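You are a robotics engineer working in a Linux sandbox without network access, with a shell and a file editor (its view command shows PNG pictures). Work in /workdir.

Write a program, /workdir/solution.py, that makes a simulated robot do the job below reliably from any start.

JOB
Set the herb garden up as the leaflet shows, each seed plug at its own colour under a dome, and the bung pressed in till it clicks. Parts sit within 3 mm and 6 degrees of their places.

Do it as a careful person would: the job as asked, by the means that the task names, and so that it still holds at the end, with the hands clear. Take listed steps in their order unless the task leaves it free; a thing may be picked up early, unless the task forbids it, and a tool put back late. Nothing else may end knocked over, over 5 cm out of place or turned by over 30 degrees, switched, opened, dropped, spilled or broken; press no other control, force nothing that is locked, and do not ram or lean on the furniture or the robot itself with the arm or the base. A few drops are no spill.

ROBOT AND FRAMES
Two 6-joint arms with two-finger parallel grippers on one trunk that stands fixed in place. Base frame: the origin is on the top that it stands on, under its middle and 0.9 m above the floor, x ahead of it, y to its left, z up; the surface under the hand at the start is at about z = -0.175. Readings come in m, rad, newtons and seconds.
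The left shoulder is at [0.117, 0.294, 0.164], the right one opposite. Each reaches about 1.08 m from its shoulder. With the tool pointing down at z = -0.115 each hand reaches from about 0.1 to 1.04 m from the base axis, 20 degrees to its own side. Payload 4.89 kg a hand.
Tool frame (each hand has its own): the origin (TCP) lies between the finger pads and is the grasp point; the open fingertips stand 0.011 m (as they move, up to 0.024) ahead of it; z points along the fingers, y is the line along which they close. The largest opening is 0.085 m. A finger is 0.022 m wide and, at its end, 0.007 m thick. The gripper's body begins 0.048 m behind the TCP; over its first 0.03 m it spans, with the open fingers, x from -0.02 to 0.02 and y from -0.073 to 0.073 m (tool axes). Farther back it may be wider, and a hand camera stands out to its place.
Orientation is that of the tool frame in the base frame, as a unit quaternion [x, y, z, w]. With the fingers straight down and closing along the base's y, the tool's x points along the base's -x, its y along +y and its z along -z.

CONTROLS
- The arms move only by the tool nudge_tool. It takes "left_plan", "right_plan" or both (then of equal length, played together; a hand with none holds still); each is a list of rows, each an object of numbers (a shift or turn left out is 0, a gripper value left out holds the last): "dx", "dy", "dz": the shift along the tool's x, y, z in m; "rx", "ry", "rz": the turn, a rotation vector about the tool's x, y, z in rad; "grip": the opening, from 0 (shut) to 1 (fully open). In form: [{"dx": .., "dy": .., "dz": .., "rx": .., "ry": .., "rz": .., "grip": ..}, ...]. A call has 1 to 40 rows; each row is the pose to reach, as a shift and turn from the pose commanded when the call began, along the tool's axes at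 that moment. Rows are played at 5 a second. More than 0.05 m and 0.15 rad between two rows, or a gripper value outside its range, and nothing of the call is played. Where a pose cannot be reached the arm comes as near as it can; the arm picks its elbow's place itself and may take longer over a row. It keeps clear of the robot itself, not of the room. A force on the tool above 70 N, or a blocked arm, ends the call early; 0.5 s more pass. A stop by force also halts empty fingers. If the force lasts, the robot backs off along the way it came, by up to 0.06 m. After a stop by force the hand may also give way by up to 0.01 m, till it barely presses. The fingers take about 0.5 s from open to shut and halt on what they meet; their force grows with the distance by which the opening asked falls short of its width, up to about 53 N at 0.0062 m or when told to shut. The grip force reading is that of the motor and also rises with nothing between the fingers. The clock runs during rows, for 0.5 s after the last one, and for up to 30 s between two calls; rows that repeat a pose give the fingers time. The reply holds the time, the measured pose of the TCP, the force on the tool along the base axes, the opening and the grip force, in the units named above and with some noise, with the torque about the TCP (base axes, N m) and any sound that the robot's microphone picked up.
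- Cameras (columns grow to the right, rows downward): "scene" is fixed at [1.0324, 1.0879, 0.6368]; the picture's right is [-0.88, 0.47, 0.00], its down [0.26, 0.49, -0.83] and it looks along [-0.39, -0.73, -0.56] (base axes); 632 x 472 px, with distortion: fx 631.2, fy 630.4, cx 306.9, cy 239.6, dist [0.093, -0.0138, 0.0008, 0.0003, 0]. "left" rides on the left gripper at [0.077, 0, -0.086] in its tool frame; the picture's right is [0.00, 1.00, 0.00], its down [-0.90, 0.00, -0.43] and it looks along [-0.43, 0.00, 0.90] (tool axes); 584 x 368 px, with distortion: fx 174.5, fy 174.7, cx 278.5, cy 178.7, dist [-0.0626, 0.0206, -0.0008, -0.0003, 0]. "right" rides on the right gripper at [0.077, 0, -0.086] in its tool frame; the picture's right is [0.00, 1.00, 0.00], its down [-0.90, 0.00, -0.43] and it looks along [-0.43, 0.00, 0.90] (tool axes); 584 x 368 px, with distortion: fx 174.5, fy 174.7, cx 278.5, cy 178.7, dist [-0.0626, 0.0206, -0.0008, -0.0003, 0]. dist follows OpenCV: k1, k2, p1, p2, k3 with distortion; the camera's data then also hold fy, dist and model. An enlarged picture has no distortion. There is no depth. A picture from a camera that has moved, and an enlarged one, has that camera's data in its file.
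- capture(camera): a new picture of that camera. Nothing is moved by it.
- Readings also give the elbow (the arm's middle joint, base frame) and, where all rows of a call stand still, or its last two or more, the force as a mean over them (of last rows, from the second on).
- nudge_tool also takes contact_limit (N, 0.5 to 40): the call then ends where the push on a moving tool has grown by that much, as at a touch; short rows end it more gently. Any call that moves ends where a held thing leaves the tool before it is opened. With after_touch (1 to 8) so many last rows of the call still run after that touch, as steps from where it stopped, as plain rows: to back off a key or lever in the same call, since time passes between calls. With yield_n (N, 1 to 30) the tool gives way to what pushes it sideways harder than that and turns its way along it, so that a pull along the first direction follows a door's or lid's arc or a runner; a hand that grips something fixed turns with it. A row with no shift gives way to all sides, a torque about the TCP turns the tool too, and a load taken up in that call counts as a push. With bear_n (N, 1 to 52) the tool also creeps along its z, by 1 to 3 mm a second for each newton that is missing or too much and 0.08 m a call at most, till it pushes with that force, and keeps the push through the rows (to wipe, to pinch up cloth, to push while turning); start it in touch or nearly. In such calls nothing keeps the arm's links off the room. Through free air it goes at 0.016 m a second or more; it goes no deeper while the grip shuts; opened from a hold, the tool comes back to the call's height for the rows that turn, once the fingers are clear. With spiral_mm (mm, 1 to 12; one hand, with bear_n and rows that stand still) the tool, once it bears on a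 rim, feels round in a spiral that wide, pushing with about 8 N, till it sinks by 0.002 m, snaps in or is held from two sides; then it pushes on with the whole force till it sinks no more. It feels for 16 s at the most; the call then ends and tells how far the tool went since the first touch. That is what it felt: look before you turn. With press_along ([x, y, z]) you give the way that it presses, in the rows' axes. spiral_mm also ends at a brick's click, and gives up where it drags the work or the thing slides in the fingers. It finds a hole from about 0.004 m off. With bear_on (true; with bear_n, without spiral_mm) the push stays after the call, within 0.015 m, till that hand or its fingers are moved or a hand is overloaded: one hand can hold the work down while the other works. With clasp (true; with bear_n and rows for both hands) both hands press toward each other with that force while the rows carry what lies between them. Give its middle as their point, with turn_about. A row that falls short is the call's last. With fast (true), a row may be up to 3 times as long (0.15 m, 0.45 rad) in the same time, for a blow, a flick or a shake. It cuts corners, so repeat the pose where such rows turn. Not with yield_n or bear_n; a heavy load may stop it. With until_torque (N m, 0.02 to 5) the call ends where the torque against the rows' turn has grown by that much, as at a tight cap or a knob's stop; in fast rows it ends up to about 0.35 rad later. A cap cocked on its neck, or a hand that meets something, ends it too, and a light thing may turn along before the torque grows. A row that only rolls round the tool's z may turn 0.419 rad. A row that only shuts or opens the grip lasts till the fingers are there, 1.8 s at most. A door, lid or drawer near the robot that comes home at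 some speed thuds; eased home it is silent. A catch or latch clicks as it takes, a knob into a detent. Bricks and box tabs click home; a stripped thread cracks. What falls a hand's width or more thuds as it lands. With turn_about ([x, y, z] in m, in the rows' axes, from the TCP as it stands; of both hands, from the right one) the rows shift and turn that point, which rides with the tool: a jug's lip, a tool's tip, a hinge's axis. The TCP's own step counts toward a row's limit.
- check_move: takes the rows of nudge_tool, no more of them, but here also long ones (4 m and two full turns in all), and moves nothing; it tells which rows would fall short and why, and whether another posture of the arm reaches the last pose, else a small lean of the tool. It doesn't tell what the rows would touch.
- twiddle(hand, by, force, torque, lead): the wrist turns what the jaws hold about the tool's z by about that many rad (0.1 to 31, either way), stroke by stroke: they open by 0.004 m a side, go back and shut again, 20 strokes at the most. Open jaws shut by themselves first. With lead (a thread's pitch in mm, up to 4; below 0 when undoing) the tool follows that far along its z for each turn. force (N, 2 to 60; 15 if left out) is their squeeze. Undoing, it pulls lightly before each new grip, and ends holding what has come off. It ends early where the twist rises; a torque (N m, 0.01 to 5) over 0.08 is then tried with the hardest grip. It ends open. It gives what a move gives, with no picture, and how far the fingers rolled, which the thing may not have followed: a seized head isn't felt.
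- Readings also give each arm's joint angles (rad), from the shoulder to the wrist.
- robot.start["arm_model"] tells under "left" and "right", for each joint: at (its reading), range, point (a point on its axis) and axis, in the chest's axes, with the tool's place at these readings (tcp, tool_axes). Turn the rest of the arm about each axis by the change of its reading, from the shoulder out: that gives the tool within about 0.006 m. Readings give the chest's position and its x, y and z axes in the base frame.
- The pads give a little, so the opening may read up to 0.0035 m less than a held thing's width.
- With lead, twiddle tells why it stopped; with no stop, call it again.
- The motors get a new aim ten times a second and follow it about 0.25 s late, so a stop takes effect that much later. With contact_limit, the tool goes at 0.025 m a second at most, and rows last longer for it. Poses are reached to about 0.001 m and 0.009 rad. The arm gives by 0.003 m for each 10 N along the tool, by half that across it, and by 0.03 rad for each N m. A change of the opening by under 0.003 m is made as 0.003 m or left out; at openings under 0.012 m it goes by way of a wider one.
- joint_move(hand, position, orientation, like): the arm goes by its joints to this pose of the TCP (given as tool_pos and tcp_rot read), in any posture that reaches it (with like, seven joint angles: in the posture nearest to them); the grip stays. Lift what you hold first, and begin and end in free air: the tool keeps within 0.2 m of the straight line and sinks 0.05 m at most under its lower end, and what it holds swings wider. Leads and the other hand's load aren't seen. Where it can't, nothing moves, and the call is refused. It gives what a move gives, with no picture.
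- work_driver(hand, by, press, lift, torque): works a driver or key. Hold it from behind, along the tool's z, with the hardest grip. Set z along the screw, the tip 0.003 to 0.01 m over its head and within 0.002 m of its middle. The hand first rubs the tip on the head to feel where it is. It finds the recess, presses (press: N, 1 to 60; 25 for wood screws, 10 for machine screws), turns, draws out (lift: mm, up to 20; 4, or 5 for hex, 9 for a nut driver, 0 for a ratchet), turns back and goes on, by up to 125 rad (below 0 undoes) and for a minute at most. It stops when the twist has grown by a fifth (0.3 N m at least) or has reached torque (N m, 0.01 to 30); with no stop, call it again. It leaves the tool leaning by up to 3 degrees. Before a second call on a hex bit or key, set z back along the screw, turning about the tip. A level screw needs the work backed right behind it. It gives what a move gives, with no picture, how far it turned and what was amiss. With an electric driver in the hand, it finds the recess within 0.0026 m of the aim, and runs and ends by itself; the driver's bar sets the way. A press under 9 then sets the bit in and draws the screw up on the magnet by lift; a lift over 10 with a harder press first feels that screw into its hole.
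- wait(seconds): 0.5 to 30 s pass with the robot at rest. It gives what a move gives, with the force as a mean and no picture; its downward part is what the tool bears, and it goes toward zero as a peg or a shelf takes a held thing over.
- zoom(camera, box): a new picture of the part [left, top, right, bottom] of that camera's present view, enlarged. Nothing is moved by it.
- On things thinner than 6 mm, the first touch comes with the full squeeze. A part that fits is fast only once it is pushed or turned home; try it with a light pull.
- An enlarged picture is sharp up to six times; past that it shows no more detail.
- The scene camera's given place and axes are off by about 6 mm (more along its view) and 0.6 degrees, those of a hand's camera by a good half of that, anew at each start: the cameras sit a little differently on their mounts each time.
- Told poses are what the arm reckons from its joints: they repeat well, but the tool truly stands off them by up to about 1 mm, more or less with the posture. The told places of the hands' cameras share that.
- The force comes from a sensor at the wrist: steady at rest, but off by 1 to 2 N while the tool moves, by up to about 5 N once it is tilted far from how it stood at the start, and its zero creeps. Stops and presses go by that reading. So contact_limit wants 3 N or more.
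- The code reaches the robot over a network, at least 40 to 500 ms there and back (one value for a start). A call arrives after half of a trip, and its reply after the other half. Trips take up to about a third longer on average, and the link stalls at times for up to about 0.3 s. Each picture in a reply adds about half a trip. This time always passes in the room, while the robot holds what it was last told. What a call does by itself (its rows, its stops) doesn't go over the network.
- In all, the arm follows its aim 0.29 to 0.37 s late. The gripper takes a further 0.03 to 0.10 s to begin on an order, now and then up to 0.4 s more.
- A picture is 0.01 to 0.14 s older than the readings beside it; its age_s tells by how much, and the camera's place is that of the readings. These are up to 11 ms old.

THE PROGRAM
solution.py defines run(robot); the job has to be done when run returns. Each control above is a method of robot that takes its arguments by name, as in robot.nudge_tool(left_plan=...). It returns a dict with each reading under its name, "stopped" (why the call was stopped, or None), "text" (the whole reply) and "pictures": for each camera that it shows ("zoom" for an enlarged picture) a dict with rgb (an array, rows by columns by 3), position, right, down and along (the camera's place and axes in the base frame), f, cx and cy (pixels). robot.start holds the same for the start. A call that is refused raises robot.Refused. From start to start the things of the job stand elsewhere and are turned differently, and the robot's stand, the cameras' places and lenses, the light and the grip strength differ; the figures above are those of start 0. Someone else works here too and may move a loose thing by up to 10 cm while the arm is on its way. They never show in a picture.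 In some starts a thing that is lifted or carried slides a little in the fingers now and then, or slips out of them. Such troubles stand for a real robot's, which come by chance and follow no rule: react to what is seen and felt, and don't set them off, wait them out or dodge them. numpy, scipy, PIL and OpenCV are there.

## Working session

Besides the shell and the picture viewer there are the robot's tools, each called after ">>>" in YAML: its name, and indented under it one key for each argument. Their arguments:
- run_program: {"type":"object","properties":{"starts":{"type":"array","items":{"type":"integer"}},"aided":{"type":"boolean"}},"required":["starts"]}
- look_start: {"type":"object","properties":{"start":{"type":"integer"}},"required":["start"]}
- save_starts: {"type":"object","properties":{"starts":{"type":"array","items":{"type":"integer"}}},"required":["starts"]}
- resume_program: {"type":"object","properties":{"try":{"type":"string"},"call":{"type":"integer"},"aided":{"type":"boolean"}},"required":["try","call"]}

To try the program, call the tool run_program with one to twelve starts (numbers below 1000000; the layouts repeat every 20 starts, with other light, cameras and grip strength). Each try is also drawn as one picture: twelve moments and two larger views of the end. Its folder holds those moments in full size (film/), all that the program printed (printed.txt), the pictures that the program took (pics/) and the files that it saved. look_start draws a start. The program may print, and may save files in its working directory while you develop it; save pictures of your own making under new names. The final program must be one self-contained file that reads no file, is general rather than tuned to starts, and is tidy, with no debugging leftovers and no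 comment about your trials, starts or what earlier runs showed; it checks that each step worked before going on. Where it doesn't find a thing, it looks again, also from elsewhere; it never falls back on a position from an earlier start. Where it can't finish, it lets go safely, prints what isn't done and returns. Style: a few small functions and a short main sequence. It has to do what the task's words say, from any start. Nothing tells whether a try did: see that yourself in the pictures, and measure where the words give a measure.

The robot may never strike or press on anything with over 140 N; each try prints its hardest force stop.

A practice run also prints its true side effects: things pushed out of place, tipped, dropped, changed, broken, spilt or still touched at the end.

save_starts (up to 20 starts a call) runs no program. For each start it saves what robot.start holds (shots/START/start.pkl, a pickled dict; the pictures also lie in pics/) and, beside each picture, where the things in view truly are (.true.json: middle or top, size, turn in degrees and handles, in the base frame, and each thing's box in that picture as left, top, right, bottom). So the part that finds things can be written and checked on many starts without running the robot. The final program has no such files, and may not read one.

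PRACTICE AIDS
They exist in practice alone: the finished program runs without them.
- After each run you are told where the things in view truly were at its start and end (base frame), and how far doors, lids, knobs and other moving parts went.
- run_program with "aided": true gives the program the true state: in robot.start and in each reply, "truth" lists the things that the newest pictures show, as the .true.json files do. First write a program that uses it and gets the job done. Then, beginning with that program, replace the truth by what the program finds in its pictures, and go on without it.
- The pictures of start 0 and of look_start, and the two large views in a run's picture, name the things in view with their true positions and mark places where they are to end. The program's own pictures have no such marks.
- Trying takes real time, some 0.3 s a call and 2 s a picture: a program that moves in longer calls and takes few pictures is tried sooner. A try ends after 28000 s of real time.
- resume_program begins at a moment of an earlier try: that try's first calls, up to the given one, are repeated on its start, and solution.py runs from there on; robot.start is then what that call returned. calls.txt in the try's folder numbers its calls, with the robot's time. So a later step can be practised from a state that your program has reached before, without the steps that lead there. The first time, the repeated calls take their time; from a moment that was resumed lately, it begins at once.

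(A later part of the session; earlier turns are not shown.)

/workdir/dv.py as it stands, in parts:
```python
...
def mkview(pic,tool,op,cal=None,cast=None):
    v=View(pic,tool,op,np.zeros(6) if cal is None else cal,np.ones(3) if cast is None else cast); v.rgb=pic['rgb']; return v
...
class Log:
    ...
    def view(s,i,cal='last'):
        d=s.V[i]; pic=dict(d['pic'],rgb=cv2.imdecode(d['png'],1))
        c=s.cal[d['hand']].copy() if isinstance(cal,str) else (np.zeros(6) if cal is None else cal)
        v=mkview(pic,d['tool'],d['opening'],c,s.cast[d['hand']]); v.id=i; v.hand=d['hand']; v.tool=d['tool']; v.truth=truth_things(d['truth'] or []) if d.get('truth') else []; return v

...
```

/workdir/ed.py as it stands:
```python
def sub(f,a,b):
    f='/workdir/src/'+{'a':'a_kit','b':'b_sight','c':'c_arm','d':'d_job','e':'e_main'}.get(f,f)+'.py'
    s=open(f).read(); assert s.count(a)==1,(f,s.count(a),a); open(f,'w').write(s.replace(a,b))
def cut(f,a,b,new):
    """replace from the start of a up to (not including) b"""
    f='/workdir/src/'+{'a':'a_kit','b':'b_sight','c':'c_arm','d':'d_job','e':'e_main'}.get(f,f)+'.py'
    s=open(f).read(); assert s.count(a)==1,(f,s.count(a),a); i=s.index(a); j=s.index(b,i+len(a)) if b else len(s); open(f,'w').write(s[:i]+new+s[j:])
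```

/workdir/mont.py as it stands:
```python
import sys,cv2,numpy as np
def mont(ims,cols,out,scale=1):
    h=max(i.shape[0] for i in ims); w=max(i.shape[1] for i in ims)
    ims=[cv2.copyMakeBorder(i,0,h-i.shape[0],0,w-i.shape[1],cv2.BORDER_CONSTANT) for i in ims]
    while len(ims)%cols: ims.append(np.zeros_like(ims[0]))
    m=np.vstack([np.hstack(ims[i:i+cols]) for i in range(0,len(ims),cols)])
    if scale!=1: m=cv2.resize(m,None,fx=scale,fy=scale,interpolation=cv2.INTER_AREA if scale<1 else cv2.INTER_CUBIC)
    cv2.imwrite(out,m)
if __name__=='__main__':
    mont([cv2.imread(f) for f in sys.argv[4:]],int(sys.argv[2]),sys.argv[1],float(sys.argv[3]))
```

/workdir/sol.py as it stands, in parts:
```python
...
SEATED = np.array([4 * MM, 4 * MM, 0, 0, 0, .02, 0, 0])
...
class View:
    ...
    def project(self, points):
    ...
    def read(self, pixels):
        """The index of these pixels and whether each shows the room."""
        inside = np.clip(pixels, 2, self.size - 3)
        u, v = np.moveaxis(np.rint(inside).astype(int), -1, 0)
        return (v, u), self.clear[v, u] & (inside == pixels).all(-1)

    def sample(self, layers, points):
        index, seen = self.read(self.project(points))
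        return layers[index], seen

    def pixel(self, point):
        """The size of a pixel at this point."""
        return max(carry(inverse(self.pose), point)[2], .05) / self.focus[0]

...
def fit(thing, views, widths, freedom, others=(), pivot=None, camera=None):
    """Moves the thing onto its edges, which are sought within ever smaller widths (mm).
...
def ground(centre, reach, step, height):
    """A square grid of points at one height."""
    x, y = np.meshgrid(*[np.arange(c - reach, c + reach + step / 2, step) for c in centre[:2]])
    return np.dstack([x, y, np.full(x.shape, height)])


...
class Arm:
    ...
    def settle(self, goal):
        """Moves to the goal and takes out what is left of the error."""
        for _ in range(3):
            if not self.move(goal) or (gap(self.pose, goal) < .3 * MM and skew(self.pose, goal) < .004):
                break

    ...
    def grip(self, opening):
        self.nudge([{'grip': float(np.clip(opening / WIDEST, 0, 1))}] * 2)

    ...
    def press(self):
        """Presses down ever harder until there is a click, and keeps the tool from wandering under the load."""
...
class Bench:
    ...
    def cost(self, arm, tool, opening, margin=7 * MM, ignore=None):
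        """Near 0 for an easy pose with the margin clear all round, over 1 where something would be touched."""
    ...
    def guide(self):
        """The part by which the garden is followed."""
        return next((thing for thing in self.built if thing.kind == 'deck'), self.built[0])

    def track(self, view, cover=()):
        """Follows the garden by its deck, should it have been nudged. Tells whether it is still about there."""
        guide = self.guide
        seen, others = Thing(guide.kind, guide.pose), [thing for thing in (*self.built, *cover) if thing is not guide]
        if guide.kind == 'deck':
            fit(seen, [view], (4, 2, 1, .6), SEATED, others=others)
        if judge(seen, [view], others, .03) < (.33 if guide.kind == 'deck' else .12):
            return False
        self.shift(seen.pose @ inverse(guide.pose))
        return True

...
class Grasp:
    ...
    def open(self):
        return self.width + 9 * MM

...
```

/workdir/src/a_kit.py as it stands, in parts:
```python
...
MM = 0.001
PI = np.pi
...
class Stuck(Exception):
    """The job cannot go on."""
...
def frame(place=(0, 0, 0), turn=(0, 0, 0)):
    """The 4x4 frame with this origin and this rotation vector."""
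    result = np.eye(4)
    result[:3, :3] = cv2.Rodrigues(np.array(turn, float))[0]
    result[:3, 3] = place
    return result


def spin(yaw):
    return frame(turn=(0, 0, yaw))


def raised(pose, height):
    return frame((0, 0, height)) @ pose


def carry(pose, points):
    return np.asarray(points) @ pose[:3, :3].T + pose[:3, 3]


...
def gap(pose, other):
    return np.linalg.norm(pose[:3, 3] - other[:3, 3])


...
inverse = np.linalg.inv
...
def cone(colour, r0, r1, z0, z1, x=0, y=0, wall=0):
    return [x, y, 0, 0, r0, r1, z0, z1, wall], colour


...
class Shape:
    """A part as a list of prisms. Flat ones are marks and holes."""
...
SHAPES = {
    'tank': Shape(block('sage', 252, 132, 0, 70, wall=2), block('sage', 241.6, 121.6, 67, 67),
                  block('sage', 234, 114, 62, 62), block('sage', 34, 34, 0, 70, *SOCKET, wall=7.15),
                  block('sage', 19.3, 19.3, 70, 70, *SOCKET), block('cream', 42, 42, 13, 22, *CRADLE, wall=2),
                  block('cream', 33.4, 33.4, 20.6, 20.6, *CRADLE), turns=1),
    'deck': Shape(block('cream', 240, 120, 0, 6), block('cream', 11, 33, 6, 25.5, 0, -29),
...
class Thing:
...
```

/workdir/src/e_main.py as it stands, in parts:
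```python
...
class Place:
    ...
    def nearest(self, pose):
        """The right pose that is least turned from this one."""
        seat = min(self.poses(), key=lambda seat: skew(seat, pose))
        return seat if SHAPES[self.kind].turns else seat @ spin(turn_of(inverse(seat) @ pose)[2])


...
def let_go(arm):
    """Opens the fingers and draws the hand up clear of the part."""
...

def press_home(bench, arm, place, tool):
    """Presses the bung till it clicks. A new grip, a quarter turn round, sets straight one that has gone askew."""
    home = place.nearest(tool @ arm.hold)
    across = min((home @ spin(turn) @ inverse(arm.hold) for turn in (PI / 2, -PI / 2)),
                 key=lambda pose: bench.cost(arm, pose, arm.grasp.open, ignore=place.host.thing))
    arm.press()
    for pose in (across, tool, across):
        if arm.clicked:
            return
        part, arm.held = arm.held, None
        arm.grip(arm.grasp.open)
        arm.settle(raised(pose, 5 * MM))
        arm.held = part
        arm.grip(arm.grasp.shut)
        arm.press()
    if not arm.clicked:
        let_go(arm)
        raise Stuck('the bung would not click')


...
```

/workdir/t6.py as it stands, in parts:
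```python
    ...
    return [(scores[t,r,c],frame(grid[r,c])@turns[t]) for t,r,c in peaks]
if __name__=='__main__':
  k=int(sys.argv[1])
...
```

```bash
cd /workdir && sed -n '1,/^def fit/p' src/b_sight.py
```

```text
# ---------------------------------------------------------------- sight

# likely errors: shift along x, y, z, turn about x, y, z, size, and squeeze along y
STANDING = np.array([20 * MM, 20 * MM, 3 * MM, 0, 0, .2, 0, 0])
LOOSE = np.array([20 * MM, 20 * MM, 3 * MM, 0, 0, .2, .02, 0])
LYING = np.array([20 * MM, 20 * MM, .7 * MM, 0, 0, .2, .02, 0])
FALLEN = np.array([20 * MM, 20 * MM, 20 * MM, .3, .3, .3, 0, 0])
SEATED = np.array([4 * MM, 4 * MM, 0, 0, 0, .02, 0, 0])
PLACED = np.array([2 * MM, 2 * MM, 2 * MM, .03, .03, .03, .01, 0])
IN_HAND = np.array([1.5 * MM, .5 * MM, 3 * MM, .01, .06, .01, .03, .1])
MOUNTING = np.array([4 * MM, 4 * MM, 8 * MM, .008, .008, .008])


def finger_reach(opening):
    """How far the fingertips stand ahead of the TCP."""
    return np.interp(opening / MM, (0, 13, 26, 43, 60, 85), (24.1, 24.6, 23.9, 22.4, 19.3, 11.1)) * MM


def grain(image, floor):
    """Per pixel, the doubled direction of the edge's normal as a complex number; its size is near 1 on a clear edge."""
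    x, y = cv2.Sobel(image, -1, 1, 0, scale=1 / 8), cv2.Sobel(image, -1, 0, 1, scale=1 / 8)
    xx, yy, xy = (cv2.GaussianBlur(cv2.transform(term, np.ones((1, 3))), (0, 0), .9) for term in (x * x, y * y, x * y))
    return (xx - yy + 2j * xy) / (xx + yy + floor)


class View:
    """A picture of a hand camera. The correction to its told frame and its colour cast are shared by all of them."""

    def __init__(self, picture, tool, opening, correction, cast):
        self.told = np.eye(4)
        self.told[:3] = np.transpose([picture[key] for key in ('right', 'down', 'along', 'position')])
        self.correction, self.cast = correction, cast
        self.focus = np.array([picture['f'], picture.get('fy', picture['f'])])
        self.centre = np.array([picture['cx'], picture['cy']])
        self.bend = picture.get('dist', np.zeros(5))
        self.raw = np.asarray(picture['rgb'], np.float32) + .5
        self.size = np.array(self.raw.shape[1::-1])
        self.clear = self.past_fingers(inverse(tool) @ self.told, opening)
        self.develop()

    def develop(self):
        """Takes out the colour cast and any gross error of exposure, then marks colours and edges."""
        rgb = np.float32(self.raw / self.cast / self.raw.mean() * np.clip(self.raw.mean() / 255, .4, .62))
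        self.image = cv2.GaussianBlur(np.sqrt(rgb) * 255, (0, 0), .8)
        self.hsv = cv2.cvtColor(cv2.GaussianBlur(np.minimum(rgb, 1), (0, 0), .8), cv2.COLOR_RGB2HSV)
        hue, saturation, value = self.hsv.transpose(2, 0, 1)
        self.masks = np.dstack([(abs((hue - h + 180) % 360 - 180) <= spread) & (s0 <= saturation) & (saturation <= s1)
                                & (v0 <= value) & (value <= v1 + .01)
                                for h, spread, s0, s1, v0, v1 in COLOURS.values()])
        self.near = cv2.dilate(self.masks.astype(np.uint8), np.ones((5, 5), np.uint8))
        self.grain = grain(self.image, 4)
        return self

    def past_fingers(self, mount, opening):
        """The pixels whose line of sight passes the gripper."""
        u, v = np.meshgrid(*map(np.arange, self.size))
        rays = np.dstack([(np.dstack([u, v]) - self.centre) / self.focus, np.ones(u.shape)]) @ mount[:3, :3].T
        length = (mount[0, 3] - 15 * MM) / np.maximum(-rays[..., 0], 1e-6)
        y, z = 1.4 * length * rays[..., 1], mount[2, 3] + length * rays[..., 2]
        return (z > finger_reach(opening) + 3 * MM) | ((abs(y) < opening / 2) & (z > -48 * MM))

    def plain(self):
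        """The same picture with colours left out of account, which glare and shade would spoil."""
        view = copy(self)
        view.near = np.ones_like(self.near)
        return view

    def blurred(self):
        """The same picture with broad edges, which a coarse search does not step over."""
        view = copy(self)
        view.grain = grain(cv2.GaussianBlur(self.image, (0, 0), 2), 4)
        view.near = cv2.dilate(self.near, np.ones((5, 5), np.uint8))
        return view

    def without(self, things):
        """The same picture with the edges of these things struck out."""
        struck = np.zeros(self.clear.shape, np.uint8)
        for thing in things:
            points, tangents, _ = self.facing(thing, [other for other in things if other is not thing])
            ends = self.project(points[:, None] + tangents[:, None] * np.array([[-1], [1]]) * thing.shape.pitch)
            cv2.polylines(struck, np.int32(np.clip(ends, -1e4, 1e4).round()), False, 1, 4)
        view = copy(self)
        view.near = self.near * (1 - struck)[..., None]
        return view

    @property
    def pose(self):
        return self.told @ frame(self.correction[:3], self.correction[3:])

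    def project(self, points):
        local = carry(inverse(self.pose), points)
        flat = local[..., :2] / np.maximum(local[..., 2:], MM)
        if self.bend[0]:
            k1, k2, p1, p2, _ = self.bend
            square = (flat ** 2).sum(-1, keepdims=True)
            flat = flat * (1 + k1 * square + k2 * square ** 2 + 2 * (flat @ (p2, p1))[..., None]) + square * (p2, p1)
        return flat * self.focus + self.centre

    def read(self, pixels):
        """The index of these pixels and whether each shows the room."""
        inside = np.clip(pixels, 2, self.size - 3)
        u, v = np.moveaxis(np.rint(inside).astype(int), -1, 0)
        return (v, u), self.clear[v, u] & (inside == pixels).all(-1)

    def sample(self, layers, points):
        index, seen = self.read(self.project(points))
        return layers[index], seen

    def pixel(self, point):
        """The size of a pixel at this point."""
        return max(carry(inverse(self.pose), point)[2], .05) / self.focus[0]

    def facing(self, thing, others=()):
        """Points, tangents and colours of the edges that face the camera."""
        eye = self.pose[:3, 3]
        rows = thing.shape.edges(carry(inverse(thing.pose), eye))
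        points = carry(thing.pose, rows[:, :3])
        sight = unit(eye - points)
        free = ~np.any([other.hides(points, sight, .03 * (other is not thing)) for other in (thing, *others)], axis=0)
        return points[free], rows[free, 3:6] @ thing.pose[:3, :3].T, rows[free, 6].astype(int)

    def normals(self, points, tangents):
        along = self.project(points + 1e-4 * tangents) - self.project(points)
        return np.exp(1j * np.arctan2(along[..., 0], -along[..., 1]))

    def edges(self, thing, others=()):
        """The same, with the normals in the picture in place of the tangents."""
        points, tangents, colours = self.facing(thing, others)
        return points, self.normals(points, tangents), colours

    def telling(self, thing, others=()):
        """Points, tangents, colours and weights of edges; the outline counts most, and all directions count alike."""
        points, tangents, colours = self.facing(thing, others)
        sight = unit(points - self.pose[:3, 3])
        across = np.cross(sight, tangents)
        aside = unit(across)
        depths = np.linspace(-1, 1, 21)[:, None, None] * thing.shape.span * sight
        outer = np.any([thing.distance(points + side * aside + depths).min(0) > 0 for side in (-MM, MM)], axis=0)
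        weights = np.where(outer, 1, .4) * (across ** 2).sum(1)
        weights /= (abs(aside @ aside.T) > .85) @ weights + 8
        return points, tangents, colours, weights

    def evidence(self, pixels, normals, colours):
        """How clearly each pixel shows an edge of that direction and colour, and whether it is in view."""
        index, seen = self.read(pixels)
        return (self.grain[index] / normals ** 2).real * self.near[(*index, colours)] * seen, seen

    def match(self, thing, width, others):
        """Shifts the thing's edges as a whole onto the picture's, then pairs each point with an edge near it."""
        points, normals, colours = self.edges(thing, others)
        pixels = self.project(points)
        width = np.clip(width / self.pixel(thing.pose[:3, 3]), 1.5, 60)
        if width > 3 and len(points):
            spokes = pixels - pixels.mean(0)
            spokes /= np.linalg.norm(spokes, axis=1).max() + 1
            ranges = [np.linspace(-1, 1, 2 * min(int(width / 1.5), most) + 1) for most in (12, 12, 3)]
            moves = np.array(list(product(*ranges)))
            trials = pixels + width * (moves[:, None, :2] + .6 * moves[:, None, 2:] * spokes)
            scores = self.evidence(trials[:, ::2], normals[::2], colours[::2])[0].sum(1)
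            pixels, width = trials[np.argmax(scores * (1 - .1 * (moves ** 2).sum(1)))], max(3, width / 3)
        seen = self.read(pixels)[1]
        points, pixels, normals = points[seen], pixels[seen], normals[seen]
        steps = np.arange(-np.ceil(width) - 1, np.ceil(width) + 1.1, .5)
        probes = (pixels @ (1, 1j))[:, None] + normals[:, None] * (steps[:, None] + (-1.5j, 0, 1.5j)).ravel()
        if not len(points):
            return points, pixels, pixels, np.zeros(0)
        profile = cv2.remap(self.image, np.float32(probes.real), np.float32(probes.imag), cv2.INTER_LINEAR,
                            borderMode=cv2.BORDER_REPLICATE).reshape(len(points), -1, 3, 3).mean(2)
        slope, steps = np.linalg.norm(profile[:, 2:] - profile[:, :-2], axis=2), steps[1:-1]
        best = np.clip(np.argmax(slope * np.exp(-.7 * (steps / width) ** 2), axis=1), 1, len(steps) - 2)
        before, peak, after = (slope[np.arange(len(points)), best + k] for k in (-1, 0, 1))
        offset = steps[best] + .5 * np.clip(.5 * (before - after) / np.minimum(before - 2 * peak + after, -1e-6), -1, 1)
        normals = np.c_[normals.real, normals.imag]
        weights = peak ** 2 / (peak ** 2 + 25) * (peak >= np.maximum(before, after))
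        return carry(inverse(thing.pose), points), pixels + offset[:, None] * normals, normals, weights


def judge(thing, views, others=(), doubt=.15):
    """How well the pictures show the thing, from 0 to 1. The doubt counts against one that is mostly out of view."""
    total = np.zeros(2)
    for view in views:
        points, normals, colours = view.edges(thing, others)
        count = max(len(points), .3 * len(thing.shape.rims))
        total += np.sum(view.evidence(view.project(points), normals, colours), axis=1) / count
    return total[0] / (total[1] + doubt * len(views))


def all_round(thing, views, others):
    """Like judge, but less easily taken in by clutter."""
    total = np.zeros(2)
    for view in views:
        points, tangents, colours, weights = view.telling(thing, others)
        evidence, seen = view.evidence(view.project(points), view.normals(points, tangents), colours)
        total += np.array([evidence, seen * (.3 + .7 * view.sample(view.near[..., -1], points)[0])]) @ weights
    return total[0] / (total[1] + .3 * len(views))


def crowned(shape, views, places):
    """For a round part that stands at these places, the share of the pictures that show the colour of its top."""
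    if shape.turns:
        return 1
    shown, seen = np.swapaxes([view.sample(view.near[..., shape.colours[-1]], places[..., None, :] + shape.crown)
                               for view in views], 0, 1)
    return np.minimum(2 * (shown * seen).mean(-1), 1).sum(0) / np.maximum(seen.any(-1).sum(0), 1)


def tip_shown(thing, view, others):
    """For a part with a coloured tip, how far the picture has that colour at the tip and nowhere else."""
    shape, scale = thing.shape, view.pixel(thing.middle)
    tip = thing.points()[shape.rims[:, 6] == shape.colours[-1]]
    pixels = np.argwhere(view.masks[..., shape.colours[-1]] & view.clear)[:, ::-1]
    pixels = pixels[np.linalg.norm(pixels - view.project(thing.middle), axis=1) * scale < 1.4 * shape.span]
    if len(pixels) * scale ** 2 < (3 * MM) ** 2:
        return np.sum(view.facing(thing, others)[2] == shape.colours[-1]) < .3 * len(tip)
    reach = np.linalg.norm(tip - tip.mean(0), axis=1).max() + 2 * MM
    return np.mean(np.linalg.norm(pixels - view.project(tip.mean(0)), axis=1) * scale < reach)


def fit(thing, views, widths, freedom, others=(), pivot=None, camera=None):
```

```bash
cd /workdir && cat > t41.py <<'E'
# collect the last measuring view before the first bung press of each run
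from dv import *
import re, os
out=[]
for d in sorted(glob.glob('runs/0[23][0-9]_*')):
    if not os.path.exists(d+'/dev.txt'): continue
    txt=open(d+'/dev.txt').read()
    if '== bung' not in txt: continue
    s=txt.split('== bung')[1].split('== post')[0]
    if 'contact_limit=5' not in s: continue
    pre,post=s.split('contact_limit=5',1)
    ids=[int(i) for i in re.findall(r'fit track deck \[(\d+)\]',pre)]
    rows=[list(map(float,m)) for m in re.findall(r'\[(\S+) (\S+) (\S+)\] F \[(\S+) (\S+) (\S+)\]',post.split('eased')[0])]
    L=Log(os.path.basename(d))
    fs=[f for f in L.fits if f['who']=='track' and f['views'][0] in ids]
    hold=re.findall(r'hold bung \[\d+\] \((\S+) (\S+) (\S+)\)',pre)
    out.append(dict(run=os.path.basename(d),fits=fs,views=[L.V[f['views'][0]] for f in fs],rows=np.array(rows),hold=hold))
    print(d,ids,len(rows))
pickle.dump(out,open('bungs.pkl','wb'))
E
python3 t41.py | wc -l
cat > t42.py <<'E'
from dv import *
D=pickle.load(open('bungs.pkl','rb'))
def vw(d): return mkview(dict(d['pic'],rgb=cv2.imdecode(d['png'],1)),d['tool'],d['opening'],d['cal'],d.get('cast',np.ones(3)))
SHAPES['hole']=Shape(cone('any',8,8,0,0),cone('any',10,10,-6,-5.99,wall=1))
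if __name__=='__main__':
  ims=[]
  for e in D:
    v=vw(e['views'][-1]); p=e['fits'][-1]['pose']@frame((.1,-.038,.006))
    c=v.project(p[:3,3]); h=.016/v.pixel(p[:3,3]); sc=230/(2*h)
    M=np.array([[sc,0,115-sc*c[0]],[0,sc,115-sc*c[1]]]); im=cv2.warpAffine(np.ascontiguousarray(v.rgb[...,::-1]),M,(230,230),flags=cv2.INTER_CUBIC)
    for a in np.arange(0,6.28,.2):
        u=v.project(carry(p,(.008*np.cos(a),.008*np.sin(a),0))); u=M@np.r_[u,1]; cv2.circle(im,tuple(np.int32(u*16)),14,(255,0,255),-1,cv2.LINE_AA,4)
    r=e['rows']; k=np.argmax(r[:,2]<r[0,2]-1.2); cv2.putText(im,'%s %.0fN'%(e['run'].replace('start',''),r[k-1,5]),(3,14),0,.45,(0,255,255),1)
    ims.append(im)
  while len(ims)%8: ims.append(0*ims[0])
  cv2.imwrite('v/a.png',np.vstack([np.hstack(ims[i:i+8]) for i in range(0,len(ims),8)]))
E
python3 t42.py
```

```text
46
```

View /workdir/v/a.png

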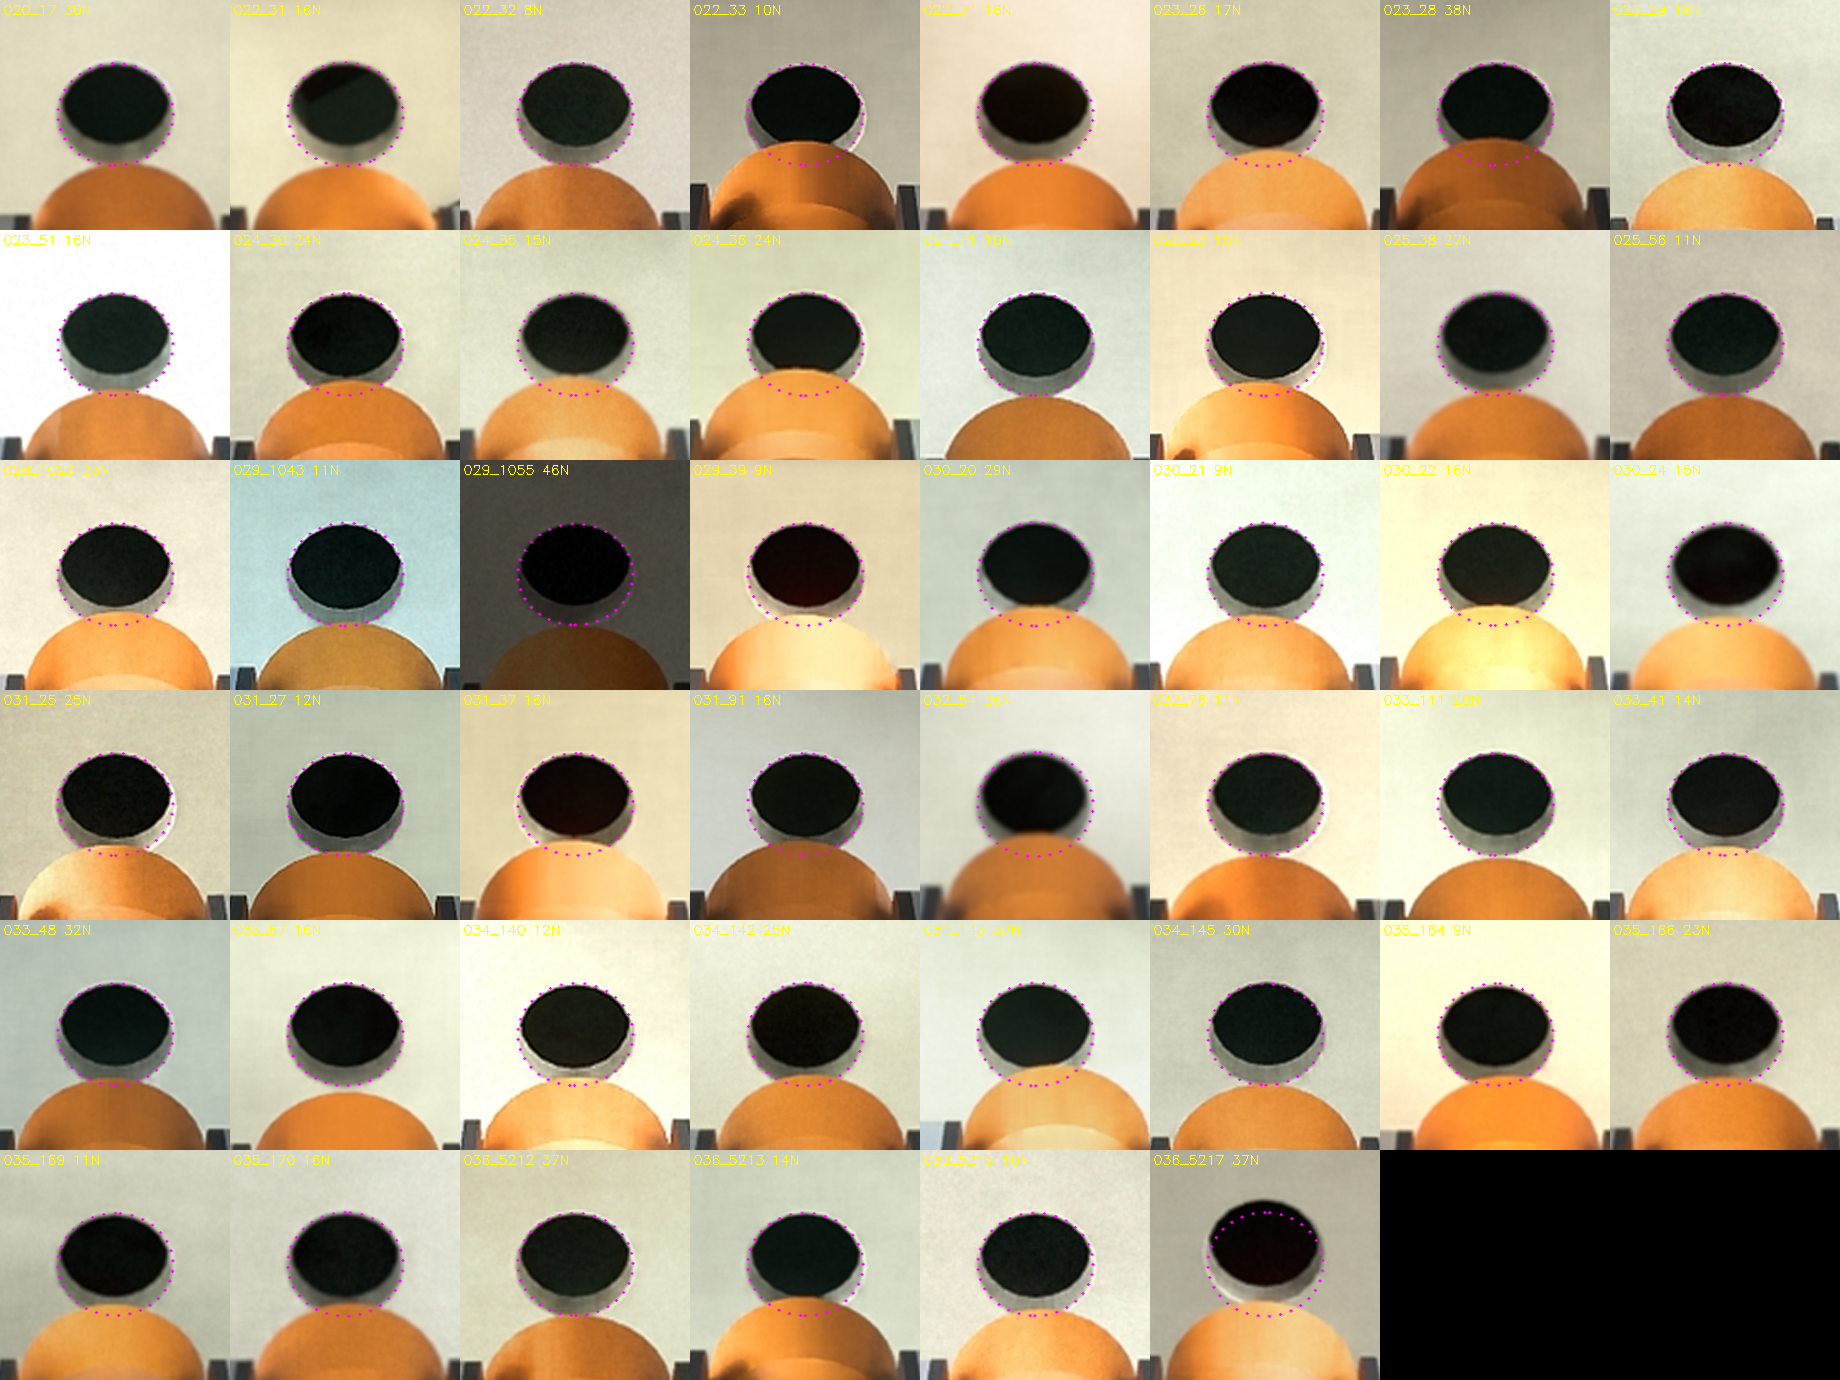

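```bash
cd /workdir && cat > t43.py <<'E'
from dv import *
import os,sys
n=0
for d in sorted(glob.glob('runs/03[0-9]_*'))[int(sys.argv[1])::2]:
    if not os.path.exists(d+'/log.pkl'): continue
    L=Log(os.path.basename(d))
    for f in L.fits:
        if f['who']!='track' or ('5217' in d and f['views'][0]>80): continue
        v=L.view(f['views'][0]); others=[Thing(k,p) for k,p in f['others']]
        t=fit(Thing('deck',f['first']),[v],(1.5,1,.6),SEATED,others); n+=1
        e=np.linalg.norm(carry(t.pose,np.array([(.1,-.038,0),(-.09,.02,0)]))-carry(f['pose'],np.array([(.1,-.038,0),(-.09,.02,0)])),axis=1)*1000
        if e.min()>.4: print(os.path.basename(d),f['views'],'wide %.2f narrow %.2f'%(f['score'],t.score),e.round(1),'wide moved %.1f'%(gap(f['first'],f['pose'])*1000),flush=True)
print(n)
E
(OMP_NUM_THREADS=1 python3 t43.py 0 > o0.txt &  OMP_NUM_THREADS=1 python3 t43.py 1 > o1.txt; wait); cat o0.txt o1.txt | head -70
```

```text
031_start25 [48] wide 0.57 narrow 0.55 [0.6 0.5] wide moved 0.2
031_start25 [49] wide 0.62 narrow 0.62 [0.7 0.7] wide moved 0.7
031_start25 [72] wide 0.72 narrow 0.74 [0.5 0.4] wide moved 0.1
031_start25 [74] wide 0.58 narrow 0.62 [1. 1.] wide moved 1.3
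031_start25 [78] wide 0.70 narrow 0.68 [0.5 0.5] wide moved 0.9
032_start54 [76] wide 0.68 narrow 0.65 [0.6 0.6] wide moved 0.4
032_start54 [79] wide 0.72 narrow 0.68 [0.6 0.5] wide moved 0.8
032_start54 [81] wide 0.69 narrow 0.69 [0.6 0.6] wide moved 0.4
033_start111 [90] wide 0.65 narrow 0.65 [0.6 0.5] wide moved 0.7
034_start143 [76] wide 0.64 narrow 0.62 [1.2 1.1] wide moved 1.1
035_start164 [55] wide 0.70 narrow 0.66 [0.7 0.7] wide moved 0.9
035_start169 [73] wide 0.68 narrow 0.67 [0.6 0.6] wide moved 1.2
476
030_start21 [62] wide 0.67 narrow 0.67 [0.5 0.7] wide moved 1.2
030_start21 [77] wide 0.53 narrow 0.55 [0.8 0.8] wide moved 1.1
030_start24 [94] wide 0.67 narrow 0.69 [0.4 0.6] wide moved 0.5
031_start27 [31] wide 0.70 narrow 0.69 [0.4 0.6] wide moved 1.0
031_start91 [74] wide 0.68 narrow 0.68 [0.5 0.8] wide moved 0.7
031_start91 [84] wide 0.63 narrow 0.60 [0.4 0.4] wide moved 1.1
032_start76 [90] wide 0.70 narrow 0.56 [1.4 2.5] wide moved 1.1
033_start67 [44] wide 0.68 narrow 0.65 [0.5 0.7] wide moved 0.5
033_start67 [55] wide 0.64 narrow 0.65 [0.7 0.8] wide moved 0.2
033_start67 [70] wide 0.62 narrow 0.58 [1.8 1.7] wide moved 0.5
033_start67 [75] wide 0.57 narrow 0.60 [0.4 0.5] wide moved 1.4
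033_start67 [76] wide 0.59 narrow 0.57 [0.8 1.1] wide moved 0.5
034_start142 [44] wide 0.57 narrow 0.54 [0.6 0.8] wide moved 1.4
034_start145 [26] wide 0.45 narrow 0.46 [1.2 0.4] wide moved 1.1
034_start145 [37] wide 0.68 narrow 0.68 [0.6 0.7] wide moved 0.6
034_start145 [44] wide 0.60 narrow 0.62 [0.6 0.7] wide moved 0.7
034_start145 [55] wide 0.46 narrow 0.39 [0.5 1. ] wide moved 1.3
034_start145 [67] wide 0.58 narrow 0.59 [0.5 0.4] wide moved 0.3
035_start166 [43] wide 0.70 narrow 0.68 [0.6 0.6] wide moved 0.5
035_start166 [44] wide 0.71 narrow 0.74 [0.5 0.5] wide moved 0.6
035_start166 [59] wide 0.76 narrow 0.71 [0.7 0.9] wide moved 0.8
036_start5213 [50] wide 0.58 narrow 0.59 [0.8 0.5] wide moved 1.1
036_start5213 [59] wide 0.66 narrow 0.66 [0.4 0.6] wide moved 0.8
036_start5217 [60] wide 0.60 narrow 0.40 [2.6 2.7] wide moved 1.5
036_start5217 [75] wide 0.34 narrow 0.48 [2. 2.] wide moved 2.0
472
```

```bash
cd /workdir && cat > t44.py <<'E'
from t42 import *
R=[]
for e in D:
    d=e['views'][-1]; v=vw(d); deck=e['fits'][-1]['pose']; p=carry(deck,(.1,-.038,.003))
    g=ground(p,.012,.00025,p[2]).reshape(-1,3); g=g[np.linalg.norm(g-p,axis=1)<.012]
    val=v.sample(v.hsv[...,2],g)[0]
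    lo,hi=np.percentile(val,(10,70)); dark=val<lo+.3*(hi-lo)
    off=(g[dark].mean(0)-p); T=d['tool'][:3,:3]
    r=e['rows']; k=np.argmax(r[:,2]<r[0,2]-1.2)
    stuck=r[(r[:,2]>r[0,2]-.75)&(np.arange(len(r))<k),5].max()
    end=((r[-1,:3]-r[0,:3])+.15*(r[-1,3:]-r[0,3:]))*(1,1,0)
    R.append([stuck,*(off@T*1000)[:2],*(end@T)[:2],r[0,2]-deck[2,3]*1000,r[-1,2]-deck[2,3]*1000,dark.sum()/16])
    R[-1].append(e['run'])
R.sort(key=lambda r:r[0])
for r in R: print('%5.0fN hole off %5.2f %5.2f  end %5.1f %5.1f  z %5.1f %5.1f area %.0f %s'%tuple(r))
E
python3 t44.py
```

```text
    8N hole off -0.13  0.04  end   0.7   0.6  z  44.4  38.5 area 147 030_start22
    8N hole off -0.29 -0.05  end  -0.0  -0.7  z  42.6  36.8 area 153 033_start67
    8N hole off -0.19 -0.03  end  -0.1   0.2  z  42.2  36.8 area 152 022_start32
    8N hole off  0.15  0.07  end   1.1  -0.4  z  45.3  39.2 area 141 023_start28
    9N hole off -0.31 -0.01  end   0.8  -0.2  z  43.3  38.5 area 153 025_start23
    9N hole off -0.46  0.05  end  -0.1  -1.2  z  44.1  38.2 area 150 035_start164
    9N hole off -0.15  0.03  end  -0.3   0.0  z  41.7  37.3 area 149 029_start39
    9N hole off -0.25 -0.01  end   0.1   0.8  z  43.0  37.8 area 152 030_start21
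   10N hole off -0.26  0.13  end   0.3   0.7  z  41.7  37.3 area 153 024_start71
   10N hole off -0.12 -0.04  end  -0.1   0.9  z  43.1  39.2 area 145 022_start33
   10N hole off -0.10 -0.03  end  -0.0   0.1  z  44.2  39.6 area 150 036_start5213
   10N hole off -0.08 -0.05  end   0.4  -0.6  z  44.3  38.3 area 145 035_start166
   10N hole off -0.11  0.01  end   0.9   0.1  z  41.8  36.6 area 150 036_start5215
   10N hole off -0.16  0.03  end   0.5  -0.1  z  42.8  37.3 area 149 033_start41
   11N hole off -0.02  0.01  end   0.4  -0.4  z  42.0  37.1 area 147 022_start31
   11N hole off  0.01  0.12  end   0.8   0.4  z  44.6  40.3 area 143 024_start35
   11N hole off -0.29 -0.22  end   0.4  -0.5  z  44.2  39.6 area 147 035_start169
   11N hole off -0.31  0.02  end   0.8  -0.7  z  41.7  36.8 area 156 029_start1043
   11N hole off -0.15  0.08  end   0.1  -0.6  z  43.9  38.8 area 142 030_start24
   11N hole off -0.15  0.18  end   0.3  -0.2  z  40.8  36.3 area 150 032_start76
   11N hole off -0.17  0.02  end  -0.2   0.6  z  44.5  39.5 area 147 031_start37
   11N hole off -0.04  0.01  end   0.1   0.0  z  44.7  38.5 area 148 023_start26
   11N hole off -0.17  0.03  end   0.7  -0.4  z  41.5  36.8 area 148 025_start56
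   12N hole off -0.35  0.04  end   0.0   0.1  z  42.7  37.0 area 155 031_start27
   12N hole off -0.26 -0.07  end   0.0   0.3  z  43.5  39.0 area 153 035_start170
   12N hole off -0.05  0.01  end   0.7   1.1  z  40.2  35.5 area 145 023_start51
   12N hole off -0.29  0.05  end   0.5   0.4  z  41.9  36.7 area 151 034_start140
   16N hole off -0.34  0.10  end  -0.7   0.4  z  41.9  36.3 area 153 031_start91
   16N hole off -0.05 -0.13  end  -0.3  -1.0  z  40.9  36.3 area 146 022_start34
   18N hole off -0.23  0.03  end   0.1  -0.6  z  44.3  40.0 area 149 023_start29
   21N hole off -0.16  0.06  end   0.9  -0.6  z  45.2  39.8 area 148 020_start17
   23N hole off -0.23  0.01  end   0.6  -0.5  z  43.8  38.8 area 150 029_start1023
   24N hole off -0.30 -0.00  end   0.1  -0.5  z  44.8  39.1 area 150 024_start30
   24N hole off  0.23  0.12  end   0.4  -0.3  z  42.7  37.1 area 141 024_start36
   25N hole off -0.24 -0.03  end   0.4  -0.1  z  44.3  38.7 area 151 031_start25
   25N hole off -0.31 -0.06  end   0.1  -1.3  z  43.7  37.9 area 152 034_start142
   26N hole off  0.08 -0.24  end   0.0  -0.4  z  42.7  37.5 area 140 032_start54
   26N hole off -0.06  0.24  end  -0.8   0.5  z  41.7  35.6 area 151 033_start111
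   27N hole off -0.10 -0.02  end   0.3  -1.3  z  43.9  38.7 area 146 025_start38
   29N hole off  0.10  0.14  end   0.7   0.5  z  43.6  37.9 area 145 030_start20
   30N hole off  0.04  0.23  end   1.4  -0.4  z  43.7  37.6 area 151 034_start145
   32N hole off -0.18 -0.07  end   1.3  -0.4  z  43.7  38.2 area 149 033_start48
   37N hole off -0.13  0.04  end   1.8  -0.0  z  44.2  38.1 area 149 034_start143
   37N hole off -0.17 -0.11  end   0.6  -1.2  z  41.8  36.3 area 151 036_start5212
   37N hole off  1.87 -0.13  end  24.3   1.8  z  45.7  50.8 area 151 036_start5217
   46N hole off -0.13  0.00  end   1.0  -0.6  z  45.0  38.9 area 148 029_start1055
```

```bash
cd /workdir && cat inject.py | head -60; echo ------; head -50 exp.py; cat build.sh; ls runs | tail -50 | tr '\n' ' '
```

```text
# ================================================================ practice only: let parts fall on purpose to exercise the recovery
DROP = dict(rng=None, armed=0, chance=CHANCE, until=1e9)
_follow = Arm.follow
def _follow2(self, poses, opening=None, **options):
    if self.readings['t'] > DROP['until'] and not self.held and _sys._getframe(1).f_code.co_name == 'travel':
        DROP['until'] = 1e9; raise Stuck('time cap')
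    if self.held and DROP['armed'] and _sys._getframe(1).f_code.co_name == 'travel' and _sys._getframe(2).f_code.co_name == 'seat':
        DROP['armed'] -= 1
        k = int(DROP['rng'].integers(3, max(len(poses) - 2, 4)))
        if DROP['rng'].random() < LOW: k = min(int(DROP['rng'].integers(2, 5)), len(poses) - 1)
        first = max(k - 12, 0)
        if first: _follow(self, poses[:first])
        held, self.held = self.held, None
        part = between(self.pose, poses[first], .045, .145) + poses[first + 1:k + 1]
        rows = [row(inverse(self.pose) @ p) for p in part]
        rows[-2]['grip'] = min((self.grasp.width + .006) / WIDEST, 1)
        self.nudge(rows)
        self.held = held
        say('  DROP', held.kind, 'row', k, 'of', len(poses), _f(self.pose @ self.hold))
        self.grip(self.grasp.shut)
        return False
    return _follow(self, poses, opening, **options)
Arm.follow = _follow2
_assemble = assemble
def assemble(bench, place):
    if DROP['rng'] is None: DROP['rng'] = np.random.default_rng(int(abs(bench.built[0].pose[:2, 3]).sum() * 1e7))
    t = bench.arms[0].readings['t']
    if place.host.thing is None or t > CAP: return
    c = DROP['chance'].get(place.kind, DROP['chance']['*'])
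    DROP['armed'] = int(c) + (DROP['rng'].random() < c % 1); DROP['until'] = t + EACH
    try:
        _assemble(bench, place)
    except Stuck as e:
        say('  STUCK', e)
        if place.kind == 'deck': raise
        DROP['until'] = 1e9; DROP['armed'] = 0
        park0(bench)
    DROP['until'] = 1e9
park0 = [c.cell_contents for c in park.__closure__ if callable(c.cell_contents) and c.cell_contents.__name__ == 'park'][0]
_steps = steps
def steps(bench):
    seen = Counter()
    for place in _steps(bench):
        seen[place.kind] += 1
        if seen[place.kind] <= ONLY.get(place.kind, 0): yield place
------

_steps = steps
def steps(bench):
    for place in _steps(bench):
        if place.kind in ('deck', 'post', 'lamp'): yield place
_ease = ease_in
def ease_in(bench, arm, place, tool):
    A = bench.built[0].pose[1, 3] < -.03
    def rel(): return _v(carry(inverse(tool), arm.pose[:3, 3]) * (1000, 1000, -1000)) + ' rot ' + _v(np.degrees(turn_of(inverse(tool) @ arm.pose))) + ' T ' + str(arm.readings[arm.name + '_wrist_torque']) + ' F ' + _v(arm.force)
    if place.kind == 'post' and A:
        for dx, dy in ((1, 0), (-1, 0), (2, 0), (-2, 0), (0, 2), (0, -2), (3, 0), (-3, 0), (0, 3), (0, -3), (4.5, 0), (-4.5, 0)):
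            t = tool @ frame((dx * MM, dy * MM, 0)); arm.settle(raised(t, .029)); s = ''
            for f in (5, 14):
                hit = arm.feel(raised(t, .012), f); s += ' | %d N: %s' % (f, rel().split(' rot')[0])
                if not hit: break
            arm.settle(raised(t, .029))
            p = Thing('post', arm.pose @ arm.hold); v = arm.look(np.vstack([p.points(), around(p.pose[:3, 3], .045)])); q = p.pose
            fit(p, [v.plain()], (8, 4, 2, 1, .6, .4), IN_HAND, pivot=arm.pose @ frame((0, 0, .015)))
            say('EXP', dx, dy, s, 'slid', _v((inverse(arm.pose) @ p.pose - arm.hold)[:3, 3] * 1000))
    if place.kind == 'lamp':
        part = tool @ arm.hold
        t = part @ frame(turn=(.09, 0, 0)) @ inverse(arm.hold)
        arm.settle(raised(t, .026)); say('EXP above', rel()); arm.feel(raised(t, -.004), 5); say('EXP jam', rel())
        if A:
            for k in range(3):
                r = arm.nudge([{}] * 10, bear_n=12, yield_n=2); say('EXP yield', rel(), r['stopped'])
            return True
        lamp, arm.held = arm.held, None
        arm.grip(arm.grasp.open); top = raised(tool, .024); arm.move(raised(top, .03)); arm.grip(0)
        arm.look(); arm.feel(raised(top, -.008), 5); say('EXP top', rel()); arm.feel(raised(top, -.008), 25); say('EXP pressed', rel())
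        arm.move(raised(top, .01)); arm.grip(arm.grasp.open); arm.move(tool); arm.grip(arm.grasp.shut); arm.held = lamp
        return True
    return _ease(bench, arm, place, tool)
#!/bin/bash
# build.sh [dev-file...] : sol.py = clean program, solution.py = sol.py + dev hooks
cd /workdir; cat src/[a-e]_*.py > sol.py; cat sol.py "$@" > solution.py
021_start8 021_start9 022_start31 022_start32 022_start33 022_start34 023_start26 023_start28 023_start29 023_start51 024_start30 024_start35 024_start36 024_start71 025_start23 025_start38 025_start39 025_start56 029_start1023 029_start1043 029_start1055 029_start39 030_start20 030_start21 030_start22 030_start24 031_start25 031_start27 031_start37 031_start91 032_start111 032_start48 032_start54 032_start76 033_start111 033_start41 033_start48 033_start67 034_start140 034_start142 034_start143 034_start145 035_start164 035_start166 035_start169 035_start170 036_start5212 036_start5213 036_start5215 036_start5217 
```

```bash
cd /workdir && cp -r src src_bak_036 && python3 - <<'E'
from ed import *
sub('d','''        if guide.kind == 'deck':
            fit(seen, [view], (4, 2, 1, .6), SEATED, others=others)
        if judge''','''        if guide.kind == 'deck':
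            seen = max((fit(copy(seen), [view], (*coarse, 1, .6), SEATED, others=others) for coarse in ((4, 2), (1.5,))),
                       key=lambda deck: deck.score)
        if judge''')
cut('e','def press_home','def ease_in','''def press_home(bench, arm, place):
    """Presses the bung till it clicks. A new grip, a quarter turn round, sets straight one that has gone askew."""
    home = raised(place.nearest(arm.pose @ inverse(arm.grasp.tool)), 2 * MM)
    along, *turned = (home @ spin(turn) @ arm.grasp.tool for turn in (0, PI / 2, -PI / 2))
    across = min(turned, key=lambda tool: bench.cost(arm, tool, arm.grasp.open, ignore=place.host.thing))
    arm.clicked = False
    arm.press()
    for tool in (across, along, across):
        if arm.clicked:
            return
        part, arm.held = arm.held, None
        arm.grip(arm.grasp.open)
        arm.settle(tool)
        arm.held, arm.hold = part, inverse(arm.grasp.tool)
        arm.grip(arm.grasp.shut)
        arm.press()
    if not arm.clicked:
        let_go(arm)
        raise Stuck('the bung would not click')


''')
E
cat ed.py; grep -n "def ease_in" -B3 -A6 src/e_main.py
```

```text
def sub(f,a,b):
    f='/workdir/src/'+{'a':'a_kit','b':'b_sight','c':'c_arm','d':'d_job','e':'e_main'}.get(f,f)+'.py'
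    s=open(f).read(); assert s.count(a)==1,(f,s.count(a),a); open(f,'w').write(s.replace(a,b))
def cut(f,a,b,new):
    """replace from the start of a up to (not including) b"""
    f='/workdir/src/'+{'a':'a_kit','b':'b_sight','c':'c_arm','d':'d_job','e':'e_main'}.get(f,f)+'.py'
    s=open(f).read(); assert s.count(a)==1,(f,s.count(a),a); i=s.index(a); j=s.index(b,i+len(a)) if b else len(s); open(f,'w').write(s[:i]+new+s[j:])
324-        raise Stuck('the bung would not click')
325-
326-
327:def ease_in(bench, arm, place, tool):
328-    """Lowers the part by touch, feeling round for the mouth if it lands on the rim. Tells whether it went in."""
329-    def is_within(height):
330-        return arm.pose[2, 3] < tool[2, 3] + height * MM
331-
332-    arm.clicked = False
333-    above, below = raised(tool, (place.depth + 4) * MM), raised(tool, -8 * MM)
```

>>> save_starts:
  starts: [5217]

```text
shots/5217: start.pkl, pics/000_scene.true.json, pics/000_right.true.json, pics/000_left.true.json
```

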